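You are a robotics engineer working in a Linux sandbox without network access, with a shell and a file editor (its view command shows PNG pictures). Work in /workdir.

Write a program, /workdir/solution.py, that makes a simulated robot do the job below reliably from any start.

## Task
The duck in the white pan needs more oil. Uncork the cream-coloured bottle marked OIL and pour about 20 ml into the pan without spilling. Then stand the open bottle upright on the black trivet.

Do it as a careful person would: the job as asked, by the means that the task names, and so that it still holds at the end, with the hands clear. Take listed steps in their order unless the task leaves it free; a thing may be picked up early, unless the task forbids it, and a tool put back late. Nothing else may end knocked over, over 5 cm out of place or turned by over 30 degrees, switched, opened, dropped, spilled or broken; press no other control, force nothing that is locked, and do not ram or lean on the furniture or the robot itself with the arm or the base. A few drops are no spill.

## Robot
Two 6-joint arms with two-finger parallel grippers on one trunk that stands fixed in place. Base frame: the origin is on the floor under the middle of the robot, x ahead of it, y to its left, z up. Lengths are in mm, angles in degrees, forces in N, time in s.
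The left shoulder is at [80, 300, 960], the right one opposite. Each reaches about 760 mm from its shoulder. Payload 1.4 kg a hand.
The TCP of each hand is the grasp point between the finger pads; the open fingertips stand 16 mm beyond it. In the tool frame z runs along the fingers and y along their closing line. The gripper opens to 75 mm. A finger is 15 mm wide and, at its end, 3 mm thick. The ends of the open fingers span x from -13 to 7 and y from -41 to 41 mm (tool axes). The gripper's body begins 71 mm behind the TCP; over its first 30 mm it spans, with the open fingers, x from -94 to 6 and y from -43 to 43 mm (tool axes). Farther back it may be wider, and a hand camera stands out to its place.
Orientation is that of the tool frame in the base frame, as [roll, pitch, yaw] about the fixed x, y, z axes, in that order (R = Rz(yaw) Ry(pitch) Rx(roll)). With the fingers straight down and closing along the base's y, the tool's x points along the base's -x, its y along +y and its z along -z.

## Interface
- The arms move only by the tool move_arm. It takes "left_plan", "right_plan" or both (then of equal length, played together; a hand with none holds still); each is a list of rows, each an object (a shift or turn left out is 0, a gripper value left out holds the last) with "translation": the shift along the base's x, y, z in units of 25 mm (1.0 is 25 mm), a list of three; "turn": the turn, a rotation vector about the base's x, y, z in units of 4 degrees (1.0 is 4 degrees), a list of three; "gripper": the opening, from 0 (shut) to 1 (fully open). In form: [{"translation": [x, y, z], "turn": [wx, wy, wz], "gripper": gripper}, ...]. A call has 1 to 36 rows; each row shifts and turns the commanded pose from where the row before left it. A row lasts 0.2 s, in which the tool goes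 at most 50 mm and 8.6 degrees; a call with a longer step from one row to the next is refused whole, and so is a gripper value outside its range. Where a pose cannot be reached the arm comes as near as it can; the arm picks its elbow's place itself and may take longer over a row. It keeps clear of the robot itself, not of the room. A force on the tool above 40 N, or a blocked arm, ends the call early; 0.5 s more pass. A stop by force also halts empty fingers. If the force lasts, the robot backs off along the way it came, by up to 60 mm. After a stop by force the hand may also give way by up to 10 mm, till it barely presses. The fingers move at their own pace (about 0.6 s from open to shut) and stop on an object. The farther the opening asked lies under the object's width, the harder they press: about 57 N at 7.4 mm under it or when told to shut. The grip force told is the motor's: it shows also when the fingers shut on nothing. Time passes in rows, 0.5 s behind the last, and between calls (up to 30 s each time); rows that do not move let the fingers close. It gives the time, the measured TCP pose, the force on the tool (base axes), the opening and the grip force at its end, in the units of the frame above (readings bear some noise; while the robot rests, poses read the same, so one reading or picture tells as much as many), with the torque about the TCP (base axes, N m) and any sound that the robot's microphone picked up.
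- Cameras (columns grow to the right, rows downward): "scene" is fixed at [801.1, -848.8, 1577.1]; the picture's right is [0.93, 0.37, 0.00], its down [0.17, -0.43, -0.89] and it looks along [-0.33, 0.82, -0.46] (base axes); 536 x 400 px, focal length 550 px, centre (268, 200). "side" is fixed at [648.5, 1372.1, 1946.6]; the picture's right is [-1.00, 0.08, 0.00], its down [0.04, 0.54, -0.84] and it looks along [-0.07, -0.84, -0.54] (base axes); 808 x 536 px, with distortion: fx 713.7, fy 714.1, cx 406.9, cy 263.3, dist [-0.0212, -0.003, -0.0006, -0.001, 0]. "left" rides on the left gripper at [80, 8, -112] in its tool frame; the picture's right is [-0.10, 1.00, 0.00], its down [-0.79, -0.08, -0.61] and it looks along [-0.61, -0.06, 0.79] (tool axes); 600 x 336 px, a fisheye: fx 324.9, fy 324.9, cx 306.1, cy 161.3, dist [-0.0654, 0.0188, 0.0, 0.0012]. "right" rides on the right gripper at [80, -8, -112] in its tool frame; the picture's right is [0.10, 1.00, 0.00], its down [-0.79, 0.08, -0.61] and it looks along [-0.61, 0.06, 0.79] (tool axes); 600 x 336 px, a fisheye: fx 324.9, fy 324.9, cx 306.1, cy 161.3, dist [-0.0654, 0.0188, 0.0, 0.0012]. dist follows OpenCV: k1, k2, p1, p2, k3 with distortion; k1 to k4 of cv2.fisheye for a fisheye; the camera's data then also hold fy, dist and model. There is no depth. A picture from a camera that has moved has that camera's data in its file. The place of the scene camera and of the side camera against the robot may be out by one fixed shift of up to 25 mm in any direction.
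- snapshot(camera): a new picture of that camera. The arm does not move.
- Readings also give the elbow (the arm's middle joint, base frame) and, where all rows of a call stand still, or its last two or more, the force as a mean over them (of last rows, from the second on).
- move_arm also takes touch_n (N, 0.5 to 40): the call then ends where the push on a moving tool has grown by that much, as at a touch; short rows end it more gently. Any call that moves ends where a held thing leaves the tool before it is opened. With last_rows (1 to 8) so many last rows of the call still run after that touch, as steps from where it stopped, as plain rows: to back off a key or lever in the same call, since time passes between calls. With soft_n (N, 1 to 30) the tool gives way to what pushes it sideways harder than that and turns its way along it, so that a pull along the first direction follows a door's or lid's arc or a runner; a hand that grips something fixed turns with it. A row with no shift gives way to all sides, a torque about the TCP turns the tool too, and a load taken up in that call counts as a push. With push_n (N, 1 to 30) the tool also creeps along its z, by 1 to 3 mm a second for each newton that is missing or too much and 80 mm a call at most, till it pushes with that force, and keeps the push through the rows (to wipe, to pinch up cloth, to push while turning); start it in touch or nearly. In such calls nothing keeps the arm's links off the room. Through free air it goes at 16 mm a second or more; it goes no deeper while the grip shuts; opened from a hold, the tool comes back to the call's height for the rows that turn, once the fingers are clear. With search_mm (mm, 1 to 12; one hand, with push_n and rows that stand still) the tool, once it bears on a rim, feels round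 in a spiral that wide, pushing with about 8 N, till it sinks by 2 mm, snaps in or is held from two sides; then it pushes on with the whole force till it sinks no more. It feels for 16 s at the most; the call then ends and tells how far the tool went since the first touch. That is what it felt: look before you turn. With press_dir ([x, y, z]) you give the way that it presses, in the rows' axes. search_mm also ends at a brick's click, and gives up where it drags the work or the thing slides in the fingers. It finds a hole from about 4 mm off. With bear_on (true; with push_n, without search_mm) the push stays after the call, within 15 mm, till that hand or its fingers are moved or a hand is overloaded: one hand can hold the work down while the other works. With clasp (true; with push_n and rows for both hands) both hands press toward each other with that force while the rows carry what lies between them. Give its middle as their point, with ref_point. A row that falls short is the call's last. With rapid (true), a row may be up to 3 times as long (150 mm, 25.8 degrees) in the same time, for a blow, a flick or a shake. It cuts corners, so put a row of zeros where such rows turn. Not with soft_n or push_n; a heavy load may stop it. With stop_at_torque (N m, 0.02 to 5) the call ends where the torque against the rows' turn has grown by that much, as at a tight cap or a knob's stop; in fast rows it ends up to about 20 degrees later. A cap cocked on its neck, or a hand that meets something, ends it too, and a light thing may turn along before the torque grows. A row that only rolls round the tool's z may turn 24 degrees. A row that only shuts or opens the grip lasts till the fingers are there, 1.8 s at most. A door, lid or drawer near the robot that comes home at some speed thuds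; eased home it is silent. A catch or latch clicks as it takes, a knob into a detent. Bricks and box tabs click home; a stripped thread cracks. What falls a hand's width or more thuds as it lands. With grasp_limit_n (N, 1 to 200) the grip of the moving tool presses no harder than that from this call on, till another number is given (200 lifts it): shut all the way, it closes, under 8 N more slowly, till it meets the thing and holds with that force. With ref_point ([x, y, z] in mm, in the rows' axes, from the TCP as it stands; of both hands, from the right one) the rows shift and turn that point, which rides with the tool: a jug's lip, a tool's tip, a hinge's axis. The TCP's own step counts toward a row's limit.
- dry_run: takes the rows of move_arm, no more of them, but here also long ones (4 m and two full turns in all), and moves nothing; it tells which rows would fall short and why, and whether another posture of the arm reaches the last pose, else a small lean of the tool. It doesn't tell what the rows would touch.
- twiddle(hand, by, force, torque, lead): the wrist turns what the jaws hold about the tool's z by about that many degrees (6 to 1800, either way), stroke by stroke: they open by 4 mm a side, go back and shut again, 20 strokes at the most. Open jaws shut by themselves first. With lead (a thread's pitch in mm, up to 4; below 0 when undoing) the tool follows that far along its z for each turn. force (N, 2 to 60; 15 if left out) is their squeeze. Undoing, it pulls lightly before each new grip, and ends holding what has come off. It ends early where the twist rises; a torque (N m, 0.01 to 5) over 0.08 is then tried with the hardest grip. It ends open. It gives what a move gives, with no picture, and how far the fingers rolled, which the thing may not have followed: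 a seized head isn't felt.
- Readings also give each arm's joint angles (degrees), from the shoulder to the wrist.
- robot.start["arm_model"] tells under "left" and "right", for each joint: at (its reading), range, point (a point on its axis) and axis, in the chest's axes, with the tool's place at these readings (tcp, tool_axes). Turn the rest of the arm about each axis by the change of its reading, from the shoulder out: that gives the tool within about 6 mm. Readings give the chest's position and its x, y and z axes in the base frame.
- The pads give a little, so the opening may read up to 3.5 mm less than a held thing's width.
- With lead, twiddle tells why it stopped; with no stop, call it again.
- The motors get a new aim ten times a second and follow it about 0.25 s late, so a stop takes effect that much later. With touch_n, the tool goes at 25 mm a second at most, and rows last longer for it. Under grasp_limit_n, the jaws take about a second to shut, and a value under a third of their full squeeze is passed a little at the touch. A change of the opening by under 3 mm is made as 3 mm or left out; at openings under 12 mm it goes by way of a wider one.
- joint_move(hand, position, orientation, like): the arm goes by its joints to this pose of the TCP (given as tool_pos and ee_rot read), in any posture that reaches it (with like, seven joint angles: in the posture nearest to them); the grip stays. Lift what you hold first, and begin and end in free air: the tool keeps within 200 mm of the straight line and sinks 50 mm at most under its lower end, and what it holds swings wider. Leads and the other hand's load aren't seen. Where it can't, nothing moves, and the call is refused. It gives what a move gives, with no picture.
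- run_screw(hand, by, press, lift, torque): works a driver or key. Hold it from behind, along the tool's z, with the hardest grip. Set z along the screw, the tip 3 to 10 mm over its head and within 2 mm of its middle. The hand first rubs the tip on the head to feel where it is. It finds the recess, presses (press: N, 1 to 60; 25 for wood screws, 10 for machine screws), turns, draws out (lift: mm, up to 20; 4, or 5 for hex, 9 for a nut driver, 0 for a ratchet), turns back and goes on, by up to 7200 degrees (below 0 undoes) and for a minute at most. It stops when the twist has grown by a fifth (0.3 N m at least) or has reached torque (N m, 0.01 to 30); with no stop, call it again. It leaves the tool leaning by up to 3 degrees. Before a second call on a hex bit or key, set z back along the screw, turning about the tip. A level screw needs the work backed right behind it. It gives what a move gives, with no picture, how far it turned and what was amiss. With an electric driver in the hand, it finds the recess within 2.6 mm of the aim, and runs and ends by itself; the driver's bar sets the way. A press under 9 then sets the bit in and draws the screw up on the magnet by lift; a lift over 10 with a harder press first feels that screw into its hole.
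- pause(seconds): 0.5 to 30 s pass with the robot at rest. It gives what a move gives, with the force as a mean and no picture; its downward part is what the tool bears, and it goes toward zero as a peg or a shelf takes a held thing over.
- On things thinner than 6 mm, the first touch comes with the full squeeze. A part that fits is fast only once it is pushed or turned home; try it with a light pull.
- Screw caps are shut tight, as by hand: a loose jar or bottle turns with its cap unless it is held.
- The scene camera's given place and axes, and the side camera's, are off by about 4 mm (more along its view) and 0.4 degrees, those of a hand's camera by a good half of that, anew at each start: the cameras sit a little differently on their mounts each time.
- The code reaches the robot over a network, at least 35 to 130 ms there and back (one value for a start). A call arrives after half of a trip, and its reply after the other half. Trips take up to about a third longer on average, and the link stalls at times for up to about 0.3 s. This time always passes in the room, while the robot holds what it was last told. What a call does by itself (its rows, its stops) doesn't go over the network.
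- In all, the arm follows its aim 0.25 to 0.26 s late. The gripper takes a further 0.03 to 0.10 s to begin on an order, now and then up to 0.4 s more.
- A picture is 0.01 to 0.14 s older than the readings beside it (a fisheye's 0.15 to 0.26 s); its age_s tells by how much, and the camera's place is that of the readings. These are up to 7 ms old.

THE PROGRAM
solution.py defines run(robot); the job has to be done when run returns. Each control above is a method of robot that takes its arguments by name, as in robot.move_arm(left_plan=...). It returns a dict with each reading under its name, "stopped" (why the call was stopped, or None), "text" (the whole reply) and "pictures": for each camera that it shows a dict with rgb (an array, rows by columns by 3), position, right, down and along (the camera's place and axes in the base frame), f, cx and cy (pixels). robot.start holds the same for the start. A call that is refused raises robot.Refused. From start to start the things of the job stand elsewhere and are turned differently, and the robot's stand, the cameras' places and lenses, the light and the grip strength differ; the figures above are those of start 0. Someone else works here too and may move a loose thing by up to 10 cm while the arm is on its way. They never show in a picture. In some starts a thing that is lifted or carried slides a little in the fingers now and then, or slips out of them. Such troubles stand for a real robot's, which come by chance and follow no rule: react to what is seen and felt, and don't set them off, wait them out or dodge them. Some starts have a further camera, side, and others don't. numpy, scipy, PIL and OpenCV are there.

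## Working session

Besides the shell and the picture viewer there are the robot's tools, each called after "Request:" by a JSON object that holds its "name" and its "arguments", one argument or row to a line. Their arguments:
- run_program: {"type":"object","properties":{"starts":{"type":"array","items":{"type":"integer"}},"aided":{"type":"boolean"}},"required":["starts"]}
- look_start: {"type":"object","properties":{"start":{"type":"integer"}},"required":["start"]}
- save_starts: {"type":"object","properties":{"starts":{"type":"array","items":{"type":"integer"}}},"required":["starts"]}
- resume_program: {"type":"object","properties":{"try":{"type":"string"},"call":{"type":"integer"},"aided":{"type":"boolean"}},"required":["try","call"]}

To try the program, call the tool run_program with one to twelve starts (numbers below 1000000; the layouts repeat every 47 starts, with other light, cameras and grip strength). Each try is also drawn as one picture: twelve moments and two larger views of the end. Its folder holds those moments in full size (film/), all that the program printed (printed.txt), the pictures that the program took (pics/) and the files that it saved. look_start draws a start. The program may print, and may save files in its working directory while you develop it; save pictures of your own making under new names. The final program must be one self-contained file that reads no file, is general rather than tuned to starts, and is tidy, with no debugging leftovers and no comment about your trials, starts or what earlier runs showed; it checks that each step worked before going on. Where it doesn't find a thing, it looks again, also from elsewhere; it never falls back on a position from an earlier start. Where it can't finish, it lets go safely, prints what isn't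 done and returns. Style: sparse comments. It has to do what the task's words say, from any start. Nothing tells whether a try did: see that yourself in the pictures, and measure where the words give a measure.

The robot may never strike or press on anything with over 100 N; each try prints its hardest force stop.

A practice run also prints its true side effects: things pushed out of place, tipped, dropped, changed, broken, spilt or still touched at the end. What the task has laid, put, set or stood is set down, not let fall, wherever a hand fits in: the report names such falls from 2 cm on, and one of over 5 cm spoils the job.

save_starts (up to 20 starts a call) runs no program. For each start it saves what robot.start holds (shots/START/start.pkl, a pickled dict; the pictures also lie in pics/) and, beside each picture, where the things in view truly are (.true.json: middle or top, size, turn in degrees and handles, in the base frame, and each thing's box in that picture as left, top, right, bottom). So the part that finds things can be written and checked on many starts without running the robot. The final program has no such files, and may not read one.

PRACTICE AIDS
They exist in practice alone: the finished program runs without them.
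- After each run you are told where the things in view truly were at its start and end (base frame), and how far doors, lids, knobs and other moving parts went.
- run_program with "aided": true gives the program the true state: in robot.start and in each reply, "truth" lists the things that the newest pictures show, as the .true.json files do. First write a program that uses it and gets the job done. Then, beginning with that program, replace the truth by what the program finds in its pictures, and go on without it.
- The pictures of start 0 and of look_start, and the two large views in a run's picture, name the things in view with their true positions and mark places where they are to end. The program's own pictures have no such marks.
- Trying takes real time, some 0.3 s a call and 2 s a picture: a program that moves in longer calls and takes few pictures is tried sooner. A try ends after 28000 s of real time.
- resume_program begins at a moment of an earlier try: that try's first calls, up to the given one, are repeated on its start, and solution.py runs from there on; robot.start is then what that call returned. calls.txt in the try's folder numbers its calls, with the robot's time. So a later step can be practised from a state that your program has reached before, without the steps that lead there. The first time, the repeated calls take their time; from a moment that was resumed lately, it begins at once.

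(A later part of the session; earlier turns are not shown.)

```bash
cd /workdir && ls && cat build.sh && wc -l parts/*.py && cat parts/4_job.py
```

```text
build.sh
dev
parts
pics
runs
shots
solution.py
start0
#!/bin/bash
cd /workdir; cat parts/*.py "$@" > solution.py; python -c "exec(open('solution.py').read())"
  152 parts/1_geo.py
  349 parts/2_vision.py
   98 parts/3_motion.py
  464 parts/4_job.py
 1063 total
# ---------------------------------------------------------------- the job

class Job:
    """The right hand holds the bottle; the left draws the cork and lends its camera."""

    def __init__(self, robot):
        self.arms = Arms(robot)
        self.cameras = [name for name in robot.start["pictures"] if name not in self.arms.chain]
        self.trivet = self.pan = None
        self.held = None  # the bottle's pose in the right hand
        self.cork = None  # the corked bottle's pose in the left hand
        self.stance = None  # the bottle's pose as the right arm read it while it stood on the counter
        self.skew = 0.0  # how much farther the right hand is rolled than it reads
        self.open = self.poured = False

    def vantage(self, hand, place, back, height=1110):
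        """A pose from which the hand's camera looks down on a place."""
        chain = self.arms.chain[hand]
        outward = 1 if hand == "right" else -1
        headings = bearing(place - chain.shoulder) + outward * np.array([0, 15, 30, 45])
        poses = [(place * [1, 1, 0] - back * level(heading) + height * UP, hand_axes(heading, pitch))
                 for pitch in (58, 54, 50, 44) for heading in headings]
        return next((pose for pose in poses if chain.margin(pose) > 9), poses[-4])

    def survey(self):
        """Note where the fixed cameras see the trivet and the pan; gives the places where they see the bottle."""
        views = [self.arms.look(name) for name in self.cameras]
        trivets = [place for score, place in map(find_trivet, views) if score > 0.6]
        pans = [place for score, place in map(find_pan, views) if score > 0.7]
        self.trivet = np.mean(trivets, 0) if trivets else self.trivet
        self.pan = np.mean(pans, 0) if pans else self.pan
        return [pose[0] for score, pose in sorted(map(search_bottle, views), key=lambda found: -found[0]) if score > 0.3]

    def home_in(self, hand, bottle, aim, measure, tolerance):
        """Move to aim(bottle) and look, till the hand is where it should be; gives the bottle as last seen."""
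        for attempt in range(4):
            self.arms.go(0.6, True, **{hand: aim(bottle)})
            score, bottle = measure(self.arms.look(hand), bottle)
            if score < 0.4:
                break
            if np.linalg.norm(aim(bottle)[0] - self.arms.pose(hand)[0]) < tolerance + 1.5 * attempt:
                return bottle
        return None

    # ------------------------------------------------------------ taking and setting down the bottle

    def find_bottle(self):
        arms = self.arms
        elsewhere = [(np.array([470, y, 0]), 1160) for y in (-150, 50, -350)]
        for place, height in [(place, 1110) for place in self.survey()] + elsewhere:
            for _ in range(3):
                arms.swing(right=self.vantage("right", place, 150, height))
                score, bottle = search_bottle(arms.look("right"))
                if score < 0.4:
                    break
                if apart(bottle[0], place) < 50 and height == 1110:
                    return bottle
                place, height = bottle[0], 1110
        raise Trouble("the bottle was not found")

    def take_bottle(self):
        for _ in range(5):
            place, axes = self.find_bottle()
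            yaw = bearing(axes[:, 0])
            bottle = place, rotation(yaw * UP)
            if self.grasp(bottle, max(yaw + np.arange(0, 360, 90), key=lambda heading: self.ease(bottle, heading))):
                return
        raise Trouble("the bottle could not be taken")

    def ease(self, bottle, heading):
        chain = self.arms.chain["right"]
        if level(heading) @ unit(bottle[0] - chain.shoulder) < 0.3:
            return -100
        over_trivet = self.trivet is not None and apart(bottle[0] - 130 * level(heading), self.trivet) < TRIVET_RADIUS + 35
        return chain.margin(*(approach(bottle, heading, stage) for stage in (OVER, BEFORE, NEAR, GRIP))) - 20 * over_trivet

    def sight(self, view, guess):
        return measure_open(view, guess) if self.open else measure_corked(view, guess, 50, (0, 90), 4)

    def grasp(self, bottle, heading):
        arms = self.arms
        arms.go(right=approach(bottle, heading, OVER))
        if self.sight(arms.look("right"), bottle)[0] < 0.4:
            return False
        seen = self.home_in("right", bottle, lambda seen: approach(seen, heading, BEFORE), self.sight, 15)
        if seen is None:
            arms.go(0.6, right=approach(bottle, heading, OVER))
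            return False
        arms.go(0.6, True, right=approach(seen, heading, NEAR))
        return self.pick_up(seen, heading)

    def pick_up(self, bottle, heading):
        """With the open hand at the standing bottle: grip and lift it, or else withdraw."""
        arms = self.arms
        seen = self.home_in("right", bottle, lambda seen: approach(seen, heading, GRIP),
                            lambda view, guess: measure_close(view, BOTTLE, guess), 4)
        if seen and 39 < arms.grip("right", 0) < 52:
            self.held = inverse(hold(*GRIP, 90 * (arms.gap("right") > 45.7)))
            self.check_hold()
            self.stance = self.bottle()
            self.skew = np.degrees((UP - self.stance[1][:, 2]) @ arms.pose("right")[1][:, 1])
            with suppress(Stopped):
                arms.play({"right": arms.strain("right", UP)}, [0, BOTTLE_WEIGHT])
                arms.shift(0.5, right=(90 * UP, np.zeros(3)))
                if self.holding():
                    return True
            self.lower_bottle()
            self.held = None
        arms.grip("right", 75)
        self.withdraw(seen or bottle, heading)
        return False

    def withdraw(self, bottle, heading):
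        for stage in (NEAR, BEFORE, OVER):
            place, axes = approach(bottle, heading, stage)
            self.arms.go(0.6, right=(np.r_[place[:2], max(place[2], self.arms.pose("right")[0][2])], axes))

    def holding(self, width=37):
        """Whether the right hand has the bottle by its body, or by any part over the given width."""
        return self.held is not None and self.arms.gap("right") > width

    def check_hold(self):
        """See how the bottle sits in the hand."""
        if not self.holding(15):
            raise Trouble("the bottle has slipped out of the hand")
        if not self.holding():
            self.held = compose(self.held, ((inverse(self.held)[0][2] - NECK_HEIGHT) * UP, np.eye(3)))
        score, held = measure_held(self.arms.look("right"), self.held)
        if score > 0.35:
            self.held = held

    def held_well(self, slide):
        """Whether it has slid no more than this, and the oil will miss the lower finger and be seen."""
        self.check_hold()
        x, _, z = self.held[0] + LIP_HEIGHT * self.held[1][:, 2]
        return inverse(self.held)[0][2] < GRIP[1] + slide and 0.93 * z - x > 40 and 80 - x < 1.6 * (z + 112)

    def secure(self, slide=11):
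        """Take the bottle, or grip it anew if it sits badly."""
        if not self.holding(15):
            self.arms.grip("right", 75)
            self.take_bottle()
        elif not self.held_well(slide):
            bottle, heading = self.stand_on_counter()
            if not self.pick_up(bottle, heading):
                self.take_again(bottle, heading)

    def take_again(self, bottle, heading):
        if not any(self.grasp(bottle, heading) for _ in range(4)):
            raise Trouble("the bottle could not be gripped anew")

    def bottle(self):
        return compose(self.arms.pose("right"), self.held)

    def over(self, foot, height):
        """The hand's pose with the bottle truly upright, this high over a place."""
        turn = bearing(foot - self.arms.chain["right"].shoulder) - bearing(self.stance[1] @ self.held[1][2])
        sag = self.stance[0][2] - COUNTER_Z
        return compose((foot + (sag + height) * UP, rotation(turn * UP) @ self.stance[1]), inverse(self.held))

    def lower_bottle(self):
        if self.holding(15):
            with suppress(Stopped):
                self.arms.lower("right", 130)

    def release_bottle(self):
        """Let go of the bottle that stands; gives its pose and the hand's heading."""
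        arms = self.arms
        arms.play({"right": arms.strain("right", -UP)}, [0, 0.4 * BOTTLE_WEIGHT])
        bottle, self.held = self.bottle(), None
        arms.grip("right", 75)
        return bottle, bearing(arms.pose("right")[1][:, 2])

    def stand_on_counter(self):
        foot = np.r_[self.stance[0][:2], COUNTER_Z]
        if self.trivet is not None:
            foot[1] = min(foot[1], self.trivet[1] - 2 * TRIVET_RADIUS)
        self.arms.go(0.8, right=self.over(foot, 110))
        with suppress(Stopped):
            self.arms.go(0.6, True, right=self.over(foot, 25))
        self.lower_bottle()
        return self.release_bottle()

    # ------------------------------------------------------------ the cork

    def uncork(self):
        arms = self.arms
        low = {hand: arms.pose(hand) for hand in arms.chain if arms.pose(hand)[0][2] < 1000}
        if low:
            arms.go(**{hand: (place * [1, 1, 0] + 1030 * UP, axes) for hand, (place, axes) in low.items()})
        station = np.array([400.0, -90, 1178]), rotation(29 * level(235))  # where both arms pull with little friction
        for deeper in (0, 2, 4, 2, 7, 4):
            self.secure()
            with suppress(Stopped):
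                arms.go(1, True, right=compose(station, hold(GRIP[0], GRIP[1] - CORK_HEIGHT, GRIP[2], 94)))
            if not self.holding():
                continue
            self.open = self.pinch(deeper) and self.pull()
            if self.open:
                return self.put_cork_down()
            self.release_cork()
        raise Trouble("the cork could not be drawn")

    def pinch(self, deeper):
        """Take hold of the cork, with the left hand squarely opposite the right."""
        arms, bottle = self.arms, self.bottle()
        opposite = bearing(self.held[1][2]) + 180

        def aim(back):
            return lambda bottle: compose(bottle, hold(PINCH[0] - deeper + back, PINCH[1] + back / 8 - deeper / 2, PINCH[2], opposite))

        arms.swing(left=aim(150)(bottle))
        bottle = self.home_in("left", bottle, aim(80), lambda view, guess: measure_corked(view, guess, 60), 12)
        bottle = bottle and self.home_in("left", bottle, aim(25), lambda view, guess: measure_close(view, CORKED, guess), 5)
        if not bottle:
            return False
        arms.go(0.5, True, left=aim(0)(bottle))
        self.cork = compose(inverse(arms.pose("left")), bottle)
        return 20 < arms.grip("left", 0) < 30

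    def pull(self):
        """Tug the hands apart, harder each time, in such a way that the soft wrists stay as they are."""
        arms, slack, taut = self.arms, 4, False
        axis = compose(arms.pose("left"), self.cork)[1][:, 2]
        start = {hand: arms.pose(hand)[0] for hand in arms.chain}
        strains = {"left": arms.strain("left", axis), "right": arms.strain("right", -self.bottle()[1][:, 2])}
        # Both hands also rise with the pull, so that the bottle's recoil stays clear of the counter.
        paths = {hand: lambda n, strain=strain: (strain(n)[0] + n * UP, strain(n)[1]) for hand, strain in strains.items()}
        for force in range(10, 47, 2):
            rise = np.linspace(slack, force, np.clip(force // 4, 5, 7))
            try:
                if not taut:
                    arms.play(paths, [0, slack / 2, slack])
                arms.play(paths, np.r_[rise, force, rise[::-1]], rapid=force > 34)
                taut = True
            except Stopped:
                taut = False
            left, right = (arms.pose(hand)[0] - start[hand] for hand in ("left", "right"))
            gripping = arms.gap("left") > 18 and self.holding()
            if "pop" in arms.reading["text"] or gripping and (left - right) @ axis > 30:
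                return True
            if not gripping:
                break
            if not taut:
                arms.shift(0.5, **dict.fromkeys(start, (-(left + right) / 2, np.zeros(3))))
        if taut:
            arms.play(paths, [slack, slack / 2, 0])
        return False

    def release_cork(self):
        self.cork = None
        self.arms.grip("left", 75)
        self.arms.shift(0.6, left=(40 * UP - 80 * self.arms.pose("left")[1][:, 2], np.zeros(3)))

    def put_cork_down(self):
        """Stand the cork on a bare spot of the counter, left of the trivet."""
        arms = self.arms
        if self.holding():
            arms.go(0.7, right=(np.array([430.0, -190, 1085]), hand_axes(40, GRIP[2])))
        with suppress(Stopped):
            anchor = self.stance[0] * [1, 1, 0] + [0, 200, TRIVET_Z] if self.trivet is None else self.trivet
            arms.swing(left=self.vantage("left", anchor + [20, 170, 0], 180))
            view = arms.look("left")
            score, seen = find_trivet(view)
            if score > 0.6:
                anchor = self.trivet = seen
            spots = [anchor + [x, y, COUNTER_Z - TRIVET_Z] for y in (200, 240, 280) for x in (10, 40, 70)]
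            spot = min(spots, key=lambda spot: max(clutter(view, spot), 0.03))
            spot[2] = max(COUNTER_Z, spot[2])
            axes = hand_axes(bearing(spot - arms.chain["left"].shoulder), PINCH[2] + 2)
            arms.go(left=(spot + 120 * UP, axes))
            arms.go(0.5, True, left=(spot + 68 * UP, axes))
            if arms.gap("left") > 18:
                arms.lower("left", 110)
        if arms.gap("left") < 18:
            print("The cork has slipped out of the hand.")
        self.cork = None
        arms.grip("left", 60)
        arms.shift(0.5, left=(80 * UP - 30 * arms.pose("left")[1][:, 2], np.zeros(3)))
        arms.grip("left", 75)

    # ------------------------------------------------------------ pouring

    def find_pan(self):
        pans = [place for score, place in (find_pan(self.arms.look(name)) for name in self.cameras) if score > 0.45]
        if pans and (self.pan is None or min(apart(place, self.pan) for place in pans) > 30):
            self.pan = np.mean(pans, 0)
        if self.pan is None:
            raise Trouble("the pan was not found")

    def over_pan(self, tilt, height=30):
        """The hand's pose with the bottle this high over the rim and its lip, once level, over the pan's near half."""
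        depth = 25 * np.sin(np.radians(tilt)) + self.held[0][0] * np.cos(np.radians(tilt))
        z = PAN_RIM_Z + height + depth + self.stance[0][2] - COUNTER_Z
        shoulder = self.arms.chain["right"].shoulder * [1, 1, 0]
        reach = min(apart(self.pan, shoulder) - 65, 700 - max(z - 1060, 0))  # a stretched arm is unsteady
        heading = bearing(self.pan - shoulder) - np.degrees((LIP_HEIGHT + 15 - self.held[0][0]) / reach)
        return shoulder + reach * level(heading) + z * UP, hand_axes(heading, GRIP[2], self.skew - tilt)

    def tilt(self):
        return lean(self.bottle()[1][:, 2]) + self.skew

    def roll(self, angle):
        arms = self.arms
        place, axes = arms.pose("right")
        try:
            arms.play({"right": lambda s: (np.zeros(3), rotation(-s * axes[:, 2]))}, [0, angle, angle])
        except Stopped:  # the hand sags after a stop
            arms.go(0.5, right=(place, axes @ rotation(-angle * UP)))
            arms.wait(1)

    def watch(self):
        views = []
        for _ in range(5):
            views.append(self.arms.look("right"))
            time.sleep(0.05)
        return flicker(views, self.bottle())

    def pour(self):
        self.find_trivet()
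        for slide in (11, 11, 15, 19, 19, 19):
            with suppress(Stopped):
                self.secure(slide)
                self.tip_over_pan(slide)
            if self.poured:
                return
        raise Trouble("the bottle could not be held steady over the pan")

    def tip_over_pan(self, slide):
        arms = self.arms
        self.find_pan()
        arms.go(0.8, right=self.over_pan(0, 55))
        if not self.held_well(slide):
            return
        self.find_pan()
        arms.go(0.6, True, right=self.over_pan(0, 45))
        try:
            arms.follow({"right": lambda s: self.over_pan(FIRST_TILT * s, 45 - 15 * s)}, 0.6, 1)
            arms.go(0.5, True, right=self.over_pan(FIRST_TILT))
            if self.held_well(slide):
                self.dose()
        finally:
            top = self.tilt()
            arms.follow({"right": lambda s: self.over_pan(top * (1 - s), 30 + 10 * s)}, 1, 0)

    def dose(self):
        """Tip the bottle little by little till oil shows, then to the angle beyond the first drops that lets out the dose."""
        arms, tilts, stirs = self.arms, [self.tilt()], [0.0]
        while self.tilt() < 105:
            stir, quiet = self.watch(), max(2.2, np.median(stirs))
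            tilts.append(self.tilt())
            if np.median(stir) > 4 * quiet:
                dripping = np.cumprod(ramp(np.array(stirs[:-4:-1]) / quiet, 1.5, 2.2))
                full = tilts[-1] - dripping @ np.diff(tilts)[:-4:-1] + DOSE_TILT * arms.gap("right")
                self.roll(full - self.tilt())
                begun = arms.reading["t"]
                if full - self.tilt() > 0.2:
                    self.roll(full - self.tilt())
                if np.median(self.watch()) > 3 * quiet:
                    self.poured = True
                    arms.wait(0.5)
                    arms.wait(max(0.5, begun + DOSE_TIME - arms.reading["t"]))
                    return
            stirs.append(np.mean(stir))
            self.roll(0.5)
        raise Trouble("no oil came")

    # ------------------------------------------------------------ the trivet

    def find_trivet(self):
        """Look at the trivet with the left hand's camera, going elsewhere if it is not in view."""
        arms = self.arms
        known = [] if self.trivet is None else [self.trivet]
        for place in known + [np.array([450, y, 0]) for y in (150, 0, 300)]:
            for _ in range(2):
                pose = self.vantage("left", place + [0, 50, 0], 180)
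                if np.linalg.norm(arms.pose("left")[0] - pose[0]) > 40:
                    arms.swing(left=pose)
                score, seen = find_trivet(arms.look("left"))
                if score < 0.6:
                    break
                if apart(seen, place) < 60:
                    self.trivet = seen
                    return
                place = seen
        raise Trouble("the trivet was not found")

    def miss(self, bottle, camera="left"):
        """The level way from the bottle's foot to the trivet's middle, and the bottle, each if the camera sees it."""
        view = self.arms.look(camera)
        found, trivet = find_trivet(view)
        score, seen = measure_open(view, bottle)
        seen = seen if score > 0.3 else None
        return (trivet - (seen or bottle)[0]) * [1, 1, 0] if found > 0.5 else None, seen

    def land(self):
        """Bring the bottle down on the trivet; gives whether it may be let go."""
        arms = self.arms
        foot = np.r_[self.trivet[:2], TRIVET_Z]
        arms.go(right=self.over(foot, 100))
        self.check_hold()
        for _ in range(3):
            with suppress(Stopped):
                arms.go(0.6, True, right=self.over(foot, 25))
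            if not self.holding():
                self.lower_bottle()
                return True
            miss, _ = self.miss(self.bottle())
            if miss is None or np.linalg.norm(miss) > 80:
                break
            if np.linalg.norm(miss) < 30:
                self.lower_bottle()
                miss, _ = self.miss(self.bottle())
                if miss is None or np.linalg.norm(miss) < 50 or not self.holding():
                    return True
                break
            foot = foot + miss
        arms.go(0.6, right=self.over(foot, 100))
        arms.go(right=self.over(foot - [0, 220, 0], 100))
        return False

    def stand_on_trivet(self):
        for _ in range(4):
            self.check_hold()
            self.find_trivet()
            try:
                if not self.land():
                    continue
            except Stopped:
                continue
            bottle, heading = self.release_bottle()
            self.withdraw(bottle, heading)
            sights = [self.miss(bottle, camera) for camera in self.arms.chain]
            misses = [np.linalg.norm(miss) for miss, seen in sights if miss is not None and seen]
            if not misses:
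                raise Trouble("the bottle is not seen standing on the trivet")
            if min(misses) < TRIVET_RADIUS - 30:
                return
            self.take_again(bottle, heading)
        raise Trouble("the bottle could not be brought onto the trivet")

    def let_go(self):
        """Set down whatever the hands still hold."""
        if self.cork is not None:
            (self.put_cork_down if self.open else self.release_cork)()
        if self.holding(15):
            self.check_hold()
            self.withdraw(*self.stand_on_counter())


def run(robot):
    job = Job(robot)
    steps = [("uncork the bottle", job.uncork), ("pour the oil", job.pour),
             ("stand the bottle on the trivet", job.stand_on_trivet)]
    try:
        while steps:
            steps[0][1]()
            steps.pop(0)
    except (Trouble, robot.Refused) as trouble:
        print("Not done: %s (%s)." % (", ".join(name for name, _ in steps), trouble))
        try:
            job.let_go()
        except (Trouble, robot.Refused) as trouble:
            print("The hands could not be emptied (%s)." % trouble)
```

```bash
cd /workdir && cat parts/1_geo.py parts/3_motion.py && cat dev/trace.py dev/counter.py dev/sum.sh dev/pour.sh
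```

```text
"""Uncork the oil bottle, pour about 20 ml into the pan, stand the bottle on the trivet.

Lengths are in mm and angles in degrees, in the base frame. A pose is (position, rotation matrix).
"""
import time
from contextlib import suppress
from functools import cached_property
from itertools import product

import cv2
import numpy as np
from scipy.ndimage import gaussian_filter, maximum_filter
from scipy.spatial.transform import Rotation

UP = np.array([0.0, 0.0, 1.0])
COUNTER_Z = 900.0
TRIVET_Z, TRIVET_RADIUS = 918.0, 90.0
PAN_RIM_Z, PAN_RADIUS = 963.0, 150.0
NECK_HEIGHT, LIP_HEIGHT, CORK_HEIGHT = 136.0, 152.0, 161.0  # over the bottle's foot
BOTTLE_WEIGHT = 3.0  # N
# Grips on the standing bottle: (TCP short of its axis, TCP over its foot, pitch of the fingers).
GRIP = 6.0, 86.0, 14.0  # as low as leaves the lip in view of the hand's camera
PINCH = 5.5, 169.0, 42.0  # on the cork, clear of the lip and of the other hand
OVER, BEFORE, NEAR = (90, 205, 40), (62, 155, 31), (30, 114, 20)  # the way to GRIP
FIRST_TILT = 76.0  # no oil comes yet
# 20 ml run out at this tilt beyond the first drops (per mm of the gripped width) in this many seconds.
DOSE_TILT, DOSE_TIME = 0.07, 7.0


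class Trouble(Exception):
    """A step of the job did not work."""


class Stopped(Trouble):
    """A move ended early."""


# ---------------------------------------------------------------- geometry

def unit(v):
    return v / (np.linalg.norm(v, axis=-1, keepdims=True) + 1e-12)


def rotation(vector):
    return Rotation.from_rotvec(vector, degrees=True).as_matrix()


def rotvec(matrix):
    return Rotation.from_matrix(matrix).as_rotvec(degrees=True)


def level(heading):
    return np.array([np.cos(np.radians(heading)), np.sin(np.radians(heading)), 0.0])


def bearing(v):
    return np.degrees(np.arctan2(v[1], v[0]))


def lean(axis):
    return np.degrees(np.arccos(np.clip(axis[2], -1, 1)))


def hand_axes(heading, pitch, roll=0.0):
    """Tool axes with the fingers pointing along heading and pitch degrees below level."""
    z = level(heading) * np.cos(np.radians(pitch)) - UP * np.sin(np.radians(pitch))
    y = level(heading + 90)
    return np.column_stack([np.cross(y, z), y, z]) @ rotation(roll * UP)


def hold(back, height, pitch, heading=0.0):
    """The hand's pose in the frame of a standing thing."""
    return height * UP - back * level(heading), hand_axes(heading, pitch)


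def compose(outer, inner):
    return outer[0] + outer[1] @ inner[0], outer[1] @ inner[1]


def inverse(pose):
    return -pose[1].T @ pose[0], pose[1].T


def approach(bottle, heading, stage):
    """The hand's pose at a stage of its way to the bottle, square to the face that is nearest to heading."""
    return compose(bottle, hold(*stage, 90 * round(bearing(level(heading) @ bottle[1]) / 90)))


def difference(start, end):
    return end[0] - start[0], rotvec(end[1] @ start[1].T)


def apart(a, b):
    return np.linalg.norm((a - b)[:2])


class Chain:
    """Kinematics of one arm."""

    JOINTS = [0, 1, 3, 4, 5, 6]
    STIFFNESS = np.array([80.0, 80.0, 80.0, 10.0, 10.0, 10.0])  # N m / rad

    def __init__(self, start, hand):
        model, chest = start["arm_model"][hand], np.array(start["chest position"])
        self.zero = np.array(model["at"])[self.JOINTS]
        self.limits = np.array(model["range"])[self.JOINTS]
        self.points = np.array(model["point"])[self.JOINTS] + chest
        self.axes = unit(np.array(model["axis"])[self.JOINTS])
        self.tool = (np.array(model["tcp"]) + chest,
                     Rotation.from_matrix(np.array(model["tool_axes"]).T).as_matrix())
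        self.shoulder = self.points[0]

    def forward(self, q):
        """The tool pose and the Jacobian (shift rows, then turn rows, per radian)."""
        link, points, axes = (np.zeros(3), np.eye(3)), [], []
        for point, axis, angle in zip(self.points, self.axes, q - self.zero):
            points.append(link[0] + link[1] @ point)
            axes.append(link[1] @ axis)
            turn = rotation(axis * angle)
            link = compose(link, (point - turn @ point, turn))
        tool = compose(link, self.tool)
        return tool, np.vstack([np.cross(axes, tool[0] - points).T, np.transpose(axes)])

    def solve(self, pose):
        """Joint angles for a pose, or None."""
        q, scale = np.array([0.0, 20, 110, 0, 90, 0]), np.array([1, 1, 1, 200, 200, 200.0])
        for _ in range(30):
            (p, axes), jacobian = self.forward(q)
            error = scale * np.r_[pose[0] - p, np.radians(rotvec(pose[1] @ axes.T))]
            if np.linalg.norm(error) < 0.5:
                return q
            jacobian = scale[:, None] * jacobian
            step = np.degrees(np.linalg.solve(jacobian.T @ jacobian + 25 * np.eye(6), jacobian.T @ error))
            q = np.clip(q + step * min(1, 20 / np.abs(step).max()), *self.limits.T)
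        return None

    def margin(self, *poses):
        """Degrees left to the nearest joint limit, straight elbow or folded wrist; below 0 if out of reach."""
        least = 90.0
        for pose in poses:
            q = self.solve(pose)
            if q is None:
                return -1.0
            least = min(least, *(q - self.limits[:, 0]), *(self.limits[:, 1] - q), q[2] - 32, 80 - abs(q[4] - 90))
        return least

    def strain(self, q, force):
        """As a function of n, the command with which the soft joints put out n times this force at the TCP."""
        give = np.degrees(self.forward(q)[1][:3].T @ force / 1000 / self.STIFFNESS)
        return lambda n: self.forward(q + n * give)[0]


# ---------------------------------------------------------------- motion

def steps_of(path, marks):
    poses = [path(mark) for mark in marks]
    return list(map(difference, poses, poses[1:]))


class Arms:
    """Moves by the measured pose, so that sag and friction are made up for."""

    def __init__(self, robot):
        self.robot, self.reading = robot, robot.start
        self.chain = {hand: Chain(robot.start, hand) for hand in ("left", "right")}
        self.mount = {hand: mount_error(View(robot.start["pictures"][hand], self.pose(hand), self.gap(hand)))
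                      for hand in self.chain}

    def pose(self, hand):
        return (np.array(self.reading[hand + "_tool_pos"]),
                Rotation.from_euler("xyz", self.reading[hand + "_ee_rot"], degrees=True).as_matrix())

    def joints(self, hand):
        return np.array(self.reading[hand + "_joint angles"])[Chain.JOINTS]

    def gap(self, hand):
        return self.reading[hand + "_finger_gap"]

    def look(self, camera):
        picture = self.robot.snapshot(camera=camera)["pictures"][camera]
        if camera not in self.chain:
            return View(picture)
        picture["position"] = picture["position"] + self.pose(camera)[1] @ self.mount[camera]
        return View(picture, self.pose(camera), self.gap(camera))

    def wait(self, seconds):
        self.reading = self.robot.pause(seconds=seconds)

    def play(self, paths, marks, **options):
        """Step the command along paths (hand: function from a mark to a pose), a row from mark to mark."""
        plans = {hand + "_plan": [{"translation": (shift / 25).tolist(), "turn": (turn / 4).tolist()}
                                  for shift, turn in steps_of(path, marks)] for hand, path in paths.items()}
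        for first in range(0, len(marks) - 1, 36):
            self.reading = self.robot.move_arm(**{key: rows[first:first + 36] for key, rows in plans.items()}, **options)
            if self.reading["stopped"]:
                raise Stopped("a move was %s" % self.reading["stopped"])

    def follow(self, paths, pace, rest):
        """Play paths from 0 to 1 with a soft start and end."""
        size = 8 / pace * max(max(np.linalg.norm(shift) / 40, np.linalg.norm(turn) / 7)
                              for path in paths.values() for shift, turn in steps_of(path, np.linspace(0, 1, 9)))
        count = 1 if size < 0.35 else int(np.ceil(size + 1.5))
        shares = np.minimum(np.minimum(np.arange(1, count + 1), np.arange(count, 0, -1)), 2.5)
        self.play(paths, np.r_[0, np.cumsum(shares) / shares.sum(), np.ones(rest)])

    def shift(self, pace=1.0, rest=0, **moves):
        """Shift and turn the commanded poses, hand=(shift, turn)."""
        self.follow({hand: lambda s, move=move: (s * move[0], rotation(s * move[1]))
                     for hand, move in moves.items()}, pace, rest)

    def go(self, pace=1.0, exact=False, **targets):
        """Move straight to the poses, hand=pose; with exact, correct what is left and come to rest."""
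        for attempt in range(4 if exact else 1):
            errors = {hand: difference(self.pose(hand), target) for hand, target in targets.items()}
            if attempt and all(np.linalg.norm(shift) < 3 and np.linalg.norm(turn) < 1 for shift, turn in errors.values()):
                break
            self.shift(pace, rest=int(exact), **errors)
        if exact and any(np.linalg.norm(self.pose(hand)[0] - target[0]) > 15 for hand, target in targets.items()):
            raise Trouble("a hand did not get where it should")

    def swing(self, **targets):
        """Move to the poses by turning the joints evenly, which keeps them off their limits."""
        paths = {}
        for hand, target in targets.items():
            chain, start, end = self.chain[hand], self.joints(hand), self.chain[hand].solve(target)
            if end is None:
                raise Trouble("a pose is out of reach")
            paths[hand] = lambda s, chain=chain, start=start, end=end: chain.forward(start + s * (end - start))[0]
        self.follow(paths, 1.0, 1)

    def strain(self, hand, force):
        return self.chain[hand].strain(self.joints(hand), force)

    def grip(self, hand, opening):
        self.reading = self.robot.move_arm(**{hand + "_plan": [{"gripper": opening / 75}, {"translation": [0, 0, 0]}]})
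        return self.gap(hand)

    def lower(self, hand, depth):
        """Go down in small steps till the hand no longer follows."""
        start, axes = self.pose(hand)
        heights = [start[2]]
        while start[2] - heights[-1] < depth:
            shift, turn = difference(self.pose(hand), (start, axes))
            self.shift(**{hand: (np.r_[0.7 * shift[:2], -6], 0.7 * turn)})
            heights.append(self.pose(hand)[0][2])
            if len(heights) > 4 and heights[-4] - heights[-1] < 6:
                return
        raise Trouble("nothing was met on the way down")




# ---- development only
import pickle, functools
np.set_printoptions(precision=1,suppress=True,linewidth=220)
CMD={}; DATA={}; STATE={'t':0,'truth':[]}
def LOG(*a):
    with open('log.txt','a') as f: print('%6.1f'%STATE['t'],*a,file=f)
def thing(T,name):
    L=[t for t in T or [] if t['name']==name and 'centre' in t]
    return L[0] if L else None
def brief(x):
    if isinstance(x,View): return 'view%d'%x.n
    if isinstance(x,tuple) and len(x)==2 and getattr(x[1],'shape',0)==(3,3): return '<%s z%s h%.0f>'%(x[0],(x[1][:,2]*57.3)[:2],bearing(x[1][:,0]))
    if isinstance(x,(tuple,list)): return '('+' '.join(brief(y) for y in x[:4])+')'
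    if isinstance(x,(float,np.floating)): return '%.3f'%x
    if callable(x): return ''
    return str(x) if np.size(x)<7 else '..'
class Spy:
    def __init__(s,r): s.r=r; s.start=r.start; s.Refused=r.Refused; CMD.update({h:np.array(r.start[h+'_tool_pos']) for h in ('left','right')})
    def __getattr__(s,k):
        def f(**kw):
            x=getattr(s.r,k)(**kw); STATE['t']=x.get('t',STATE['t']); STATE['last']=x
            if x.get('truth'): STATE['truth']=x['truth']
            if k=='move_arm':
                for h in ('left','right'):
                    if x['stopped']: CMD[h]=None
                    if CMD.get(h) is not None: CMD[h]=CMD[h]+25*np.sum([r.get('translation',[0,0,0]) for r in kw.get(h+'_plan',[{}])],0)
            if k!='snapshot':
                extra=[l for l in x['text'].split('\n') if l and not l.startswith(('t:','left_','right_','chest','left joints','right joints','stops so far'))]
                if extra or x['stopped']: LOG('   !',x['stopped'],extra)
            return x
        return f
_look=Arms.look
def look(self,camera):
    v=_look(self,camera); v.n=len(DATA); x=STATE['last']
    DATA[v.n]=dict(pic=x['pictures'][camera],hand=v.hand,gap=v.gap,truth=x.get('truth'),camera=camera,t=STATE['t'],calls=[])
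    return v
Arms.look=look
def wrap_vision(name):
    f=globals()[name]
    def g(view,*a,**k):
        r=f(view,*a,**k); DATA[view.n]['calls'].append((name,[x for x in a if not isinstance(x,list) or len(x)>2],r))
        tr=thing(DATA[view.n]['truth'],{'find_trivet':'trivet','find_pan':'shallow casserole pan'}.get(name,'oil bottle'))
        LOG('  see',name,view.n,DATA[view.n]['camera'],brief(r),'' if not tr or name=='clutter' else 'true %s %s %s'%(tr['centre'],tr['yaw'],tr['tilt']))
        return r
    globals()[name]=g
for n in ('search_bottle','measure_corked','measure_close','measure_open','measure_held','find_trivet','find_pan','clutter'): wrap_vision(n)
_play=Arms.play
def play(self,paths,marks,**k):
    try: _play(self,paths,marks,**k)
    finally:
        for h in paths:
            p,R=self.pose(h); LOG('    ',h,'%d/%.0f'%(len(marks)-1,max(marks)),p,'head %.0f pitch %.1f'%(bearing(R[:,2]),-np.degrees(np.arcsin(R[2,2]))),'gap',self.gap(h),'F',self.reading[h+'_contact_force'],'q',self.joints(h).round(),'' if CMD.get(h) is None else (CMD[h]-p).round())
Arms.play=play
def wrap_job(cls,name):
    f=getattr(cls,name)
    def g(self,*a,**k):
        LOG('>',name,*map(brief,a)); r=f(self,*a,**k); LOG('<',name,brief(r)); return r
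    setattr(cls,name,g)
for n,f in list(vars(Job).items()):
    if callable(f) and not isinstance(f,staticmethod) and n not in ('__init__','vantage','ease','bottle','tilt','over','holding','over_pan','watch','roll'): wrap_job(Job,n)
for n in ('grip','lower'): wrap_job(Arms,n)
_flicker=flicker
def flicker(views,bottle):
    reg=fall_region(views[0],bottle); tr=thing(DATA[views[-1].n]['truth'],'oil bottle')
    LOG('  flicker',views[0].n,'t','','tilt %.1f'%lean(bottle[1][:,2]),[int(change(a.rgb,b.rgb)[reg].max()) for a,b in zip(views,views[1:])],'' if not tr else 'true %s %s read %s'%(tr['centre'],tr['tilt'],bottle[0]+76*bottle[1][:,2]))
    for v in views: DATA[v.n]['pic']=dict(DATA[v.n]['pic'],rgb=cv2.imencode('.png',np.asarray(DATA[v.n]['pic']['rgb'])[:,:,2::-1])[1]); DATA[v.n]['bottle']=bottle; DATA[v.n]['first']=views[0].n
    return _flicker(views,bottle)
_run=run
def run(robot):
    try: _run(Spy(robot))
    finally: pickle.dump(DATA,open('data.pkl','wb'))

def _find_pan(self): self.pan=np.array([560.0,-130,963])
Job.find_pan=_find_pan
Job.stand_on_trivet=lambda self: self.arms.wait(0.5)
FIRST_TILT=81.0
#!/bin/bash
for d in /workdir/runs/$1; do
python - $d <<'PY'
import sys,re,os
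L=open(sys.argv[1]+'/log.txt').read().split('\n')
out=[]
pull=[re.search(r'left \d+/(\d+)',l).group(1) for l in L if re.search(r'left 1\d/[1-9]\d',l)]
held=[re.search(r'\((\S+) <\[(.*?)\] z\[(.*?)\]',l).groups() for l in L if 'see measure_held' in l]
low=[ '%s:%s'%(m.group(1),m.group(2)) for l in L for m in [re.search(r'see (measure_\w+) \d+ \w+ \((0\.[0-4]\d)',l)] if m]
print(os.path.basename(sys.argv[1]),'grasps',sum('> grasp' in l for l in L),'pinches',sum('> pinch' in l for l in L),'pull',pull[-1:] ,'held',[' '.join('%.0f'%float(x) for x in h[1].split()) for h in held],'low',low)
for l in L:
    if '!' in l and l.count('heard: pop')==0: print('     ',l[:220])
PY
done
#!/bin/bash
for d in /workdir/runs/$1; do echo $(basename $d) gap $(grep "right .* gap" $d/log.txt | grep -v "gap 7" | tail -1 | sed 's/.*gap \([0-9.]*\).*/\1/') n $(grep -c flicker $d/log.txt) $(grep flicker $d/log.txt | tail -${2:-5} | sed 's/^ *\([0-9.]*\) .*flicker \([0-9]*\).* tilt \([0-9.]*\) \(\[[0-9, ]*\]\)\( true \[.*\] \([0-9]*\) read\)\?.*/\2@\3\4\6/' | tr -d ' '); done
```

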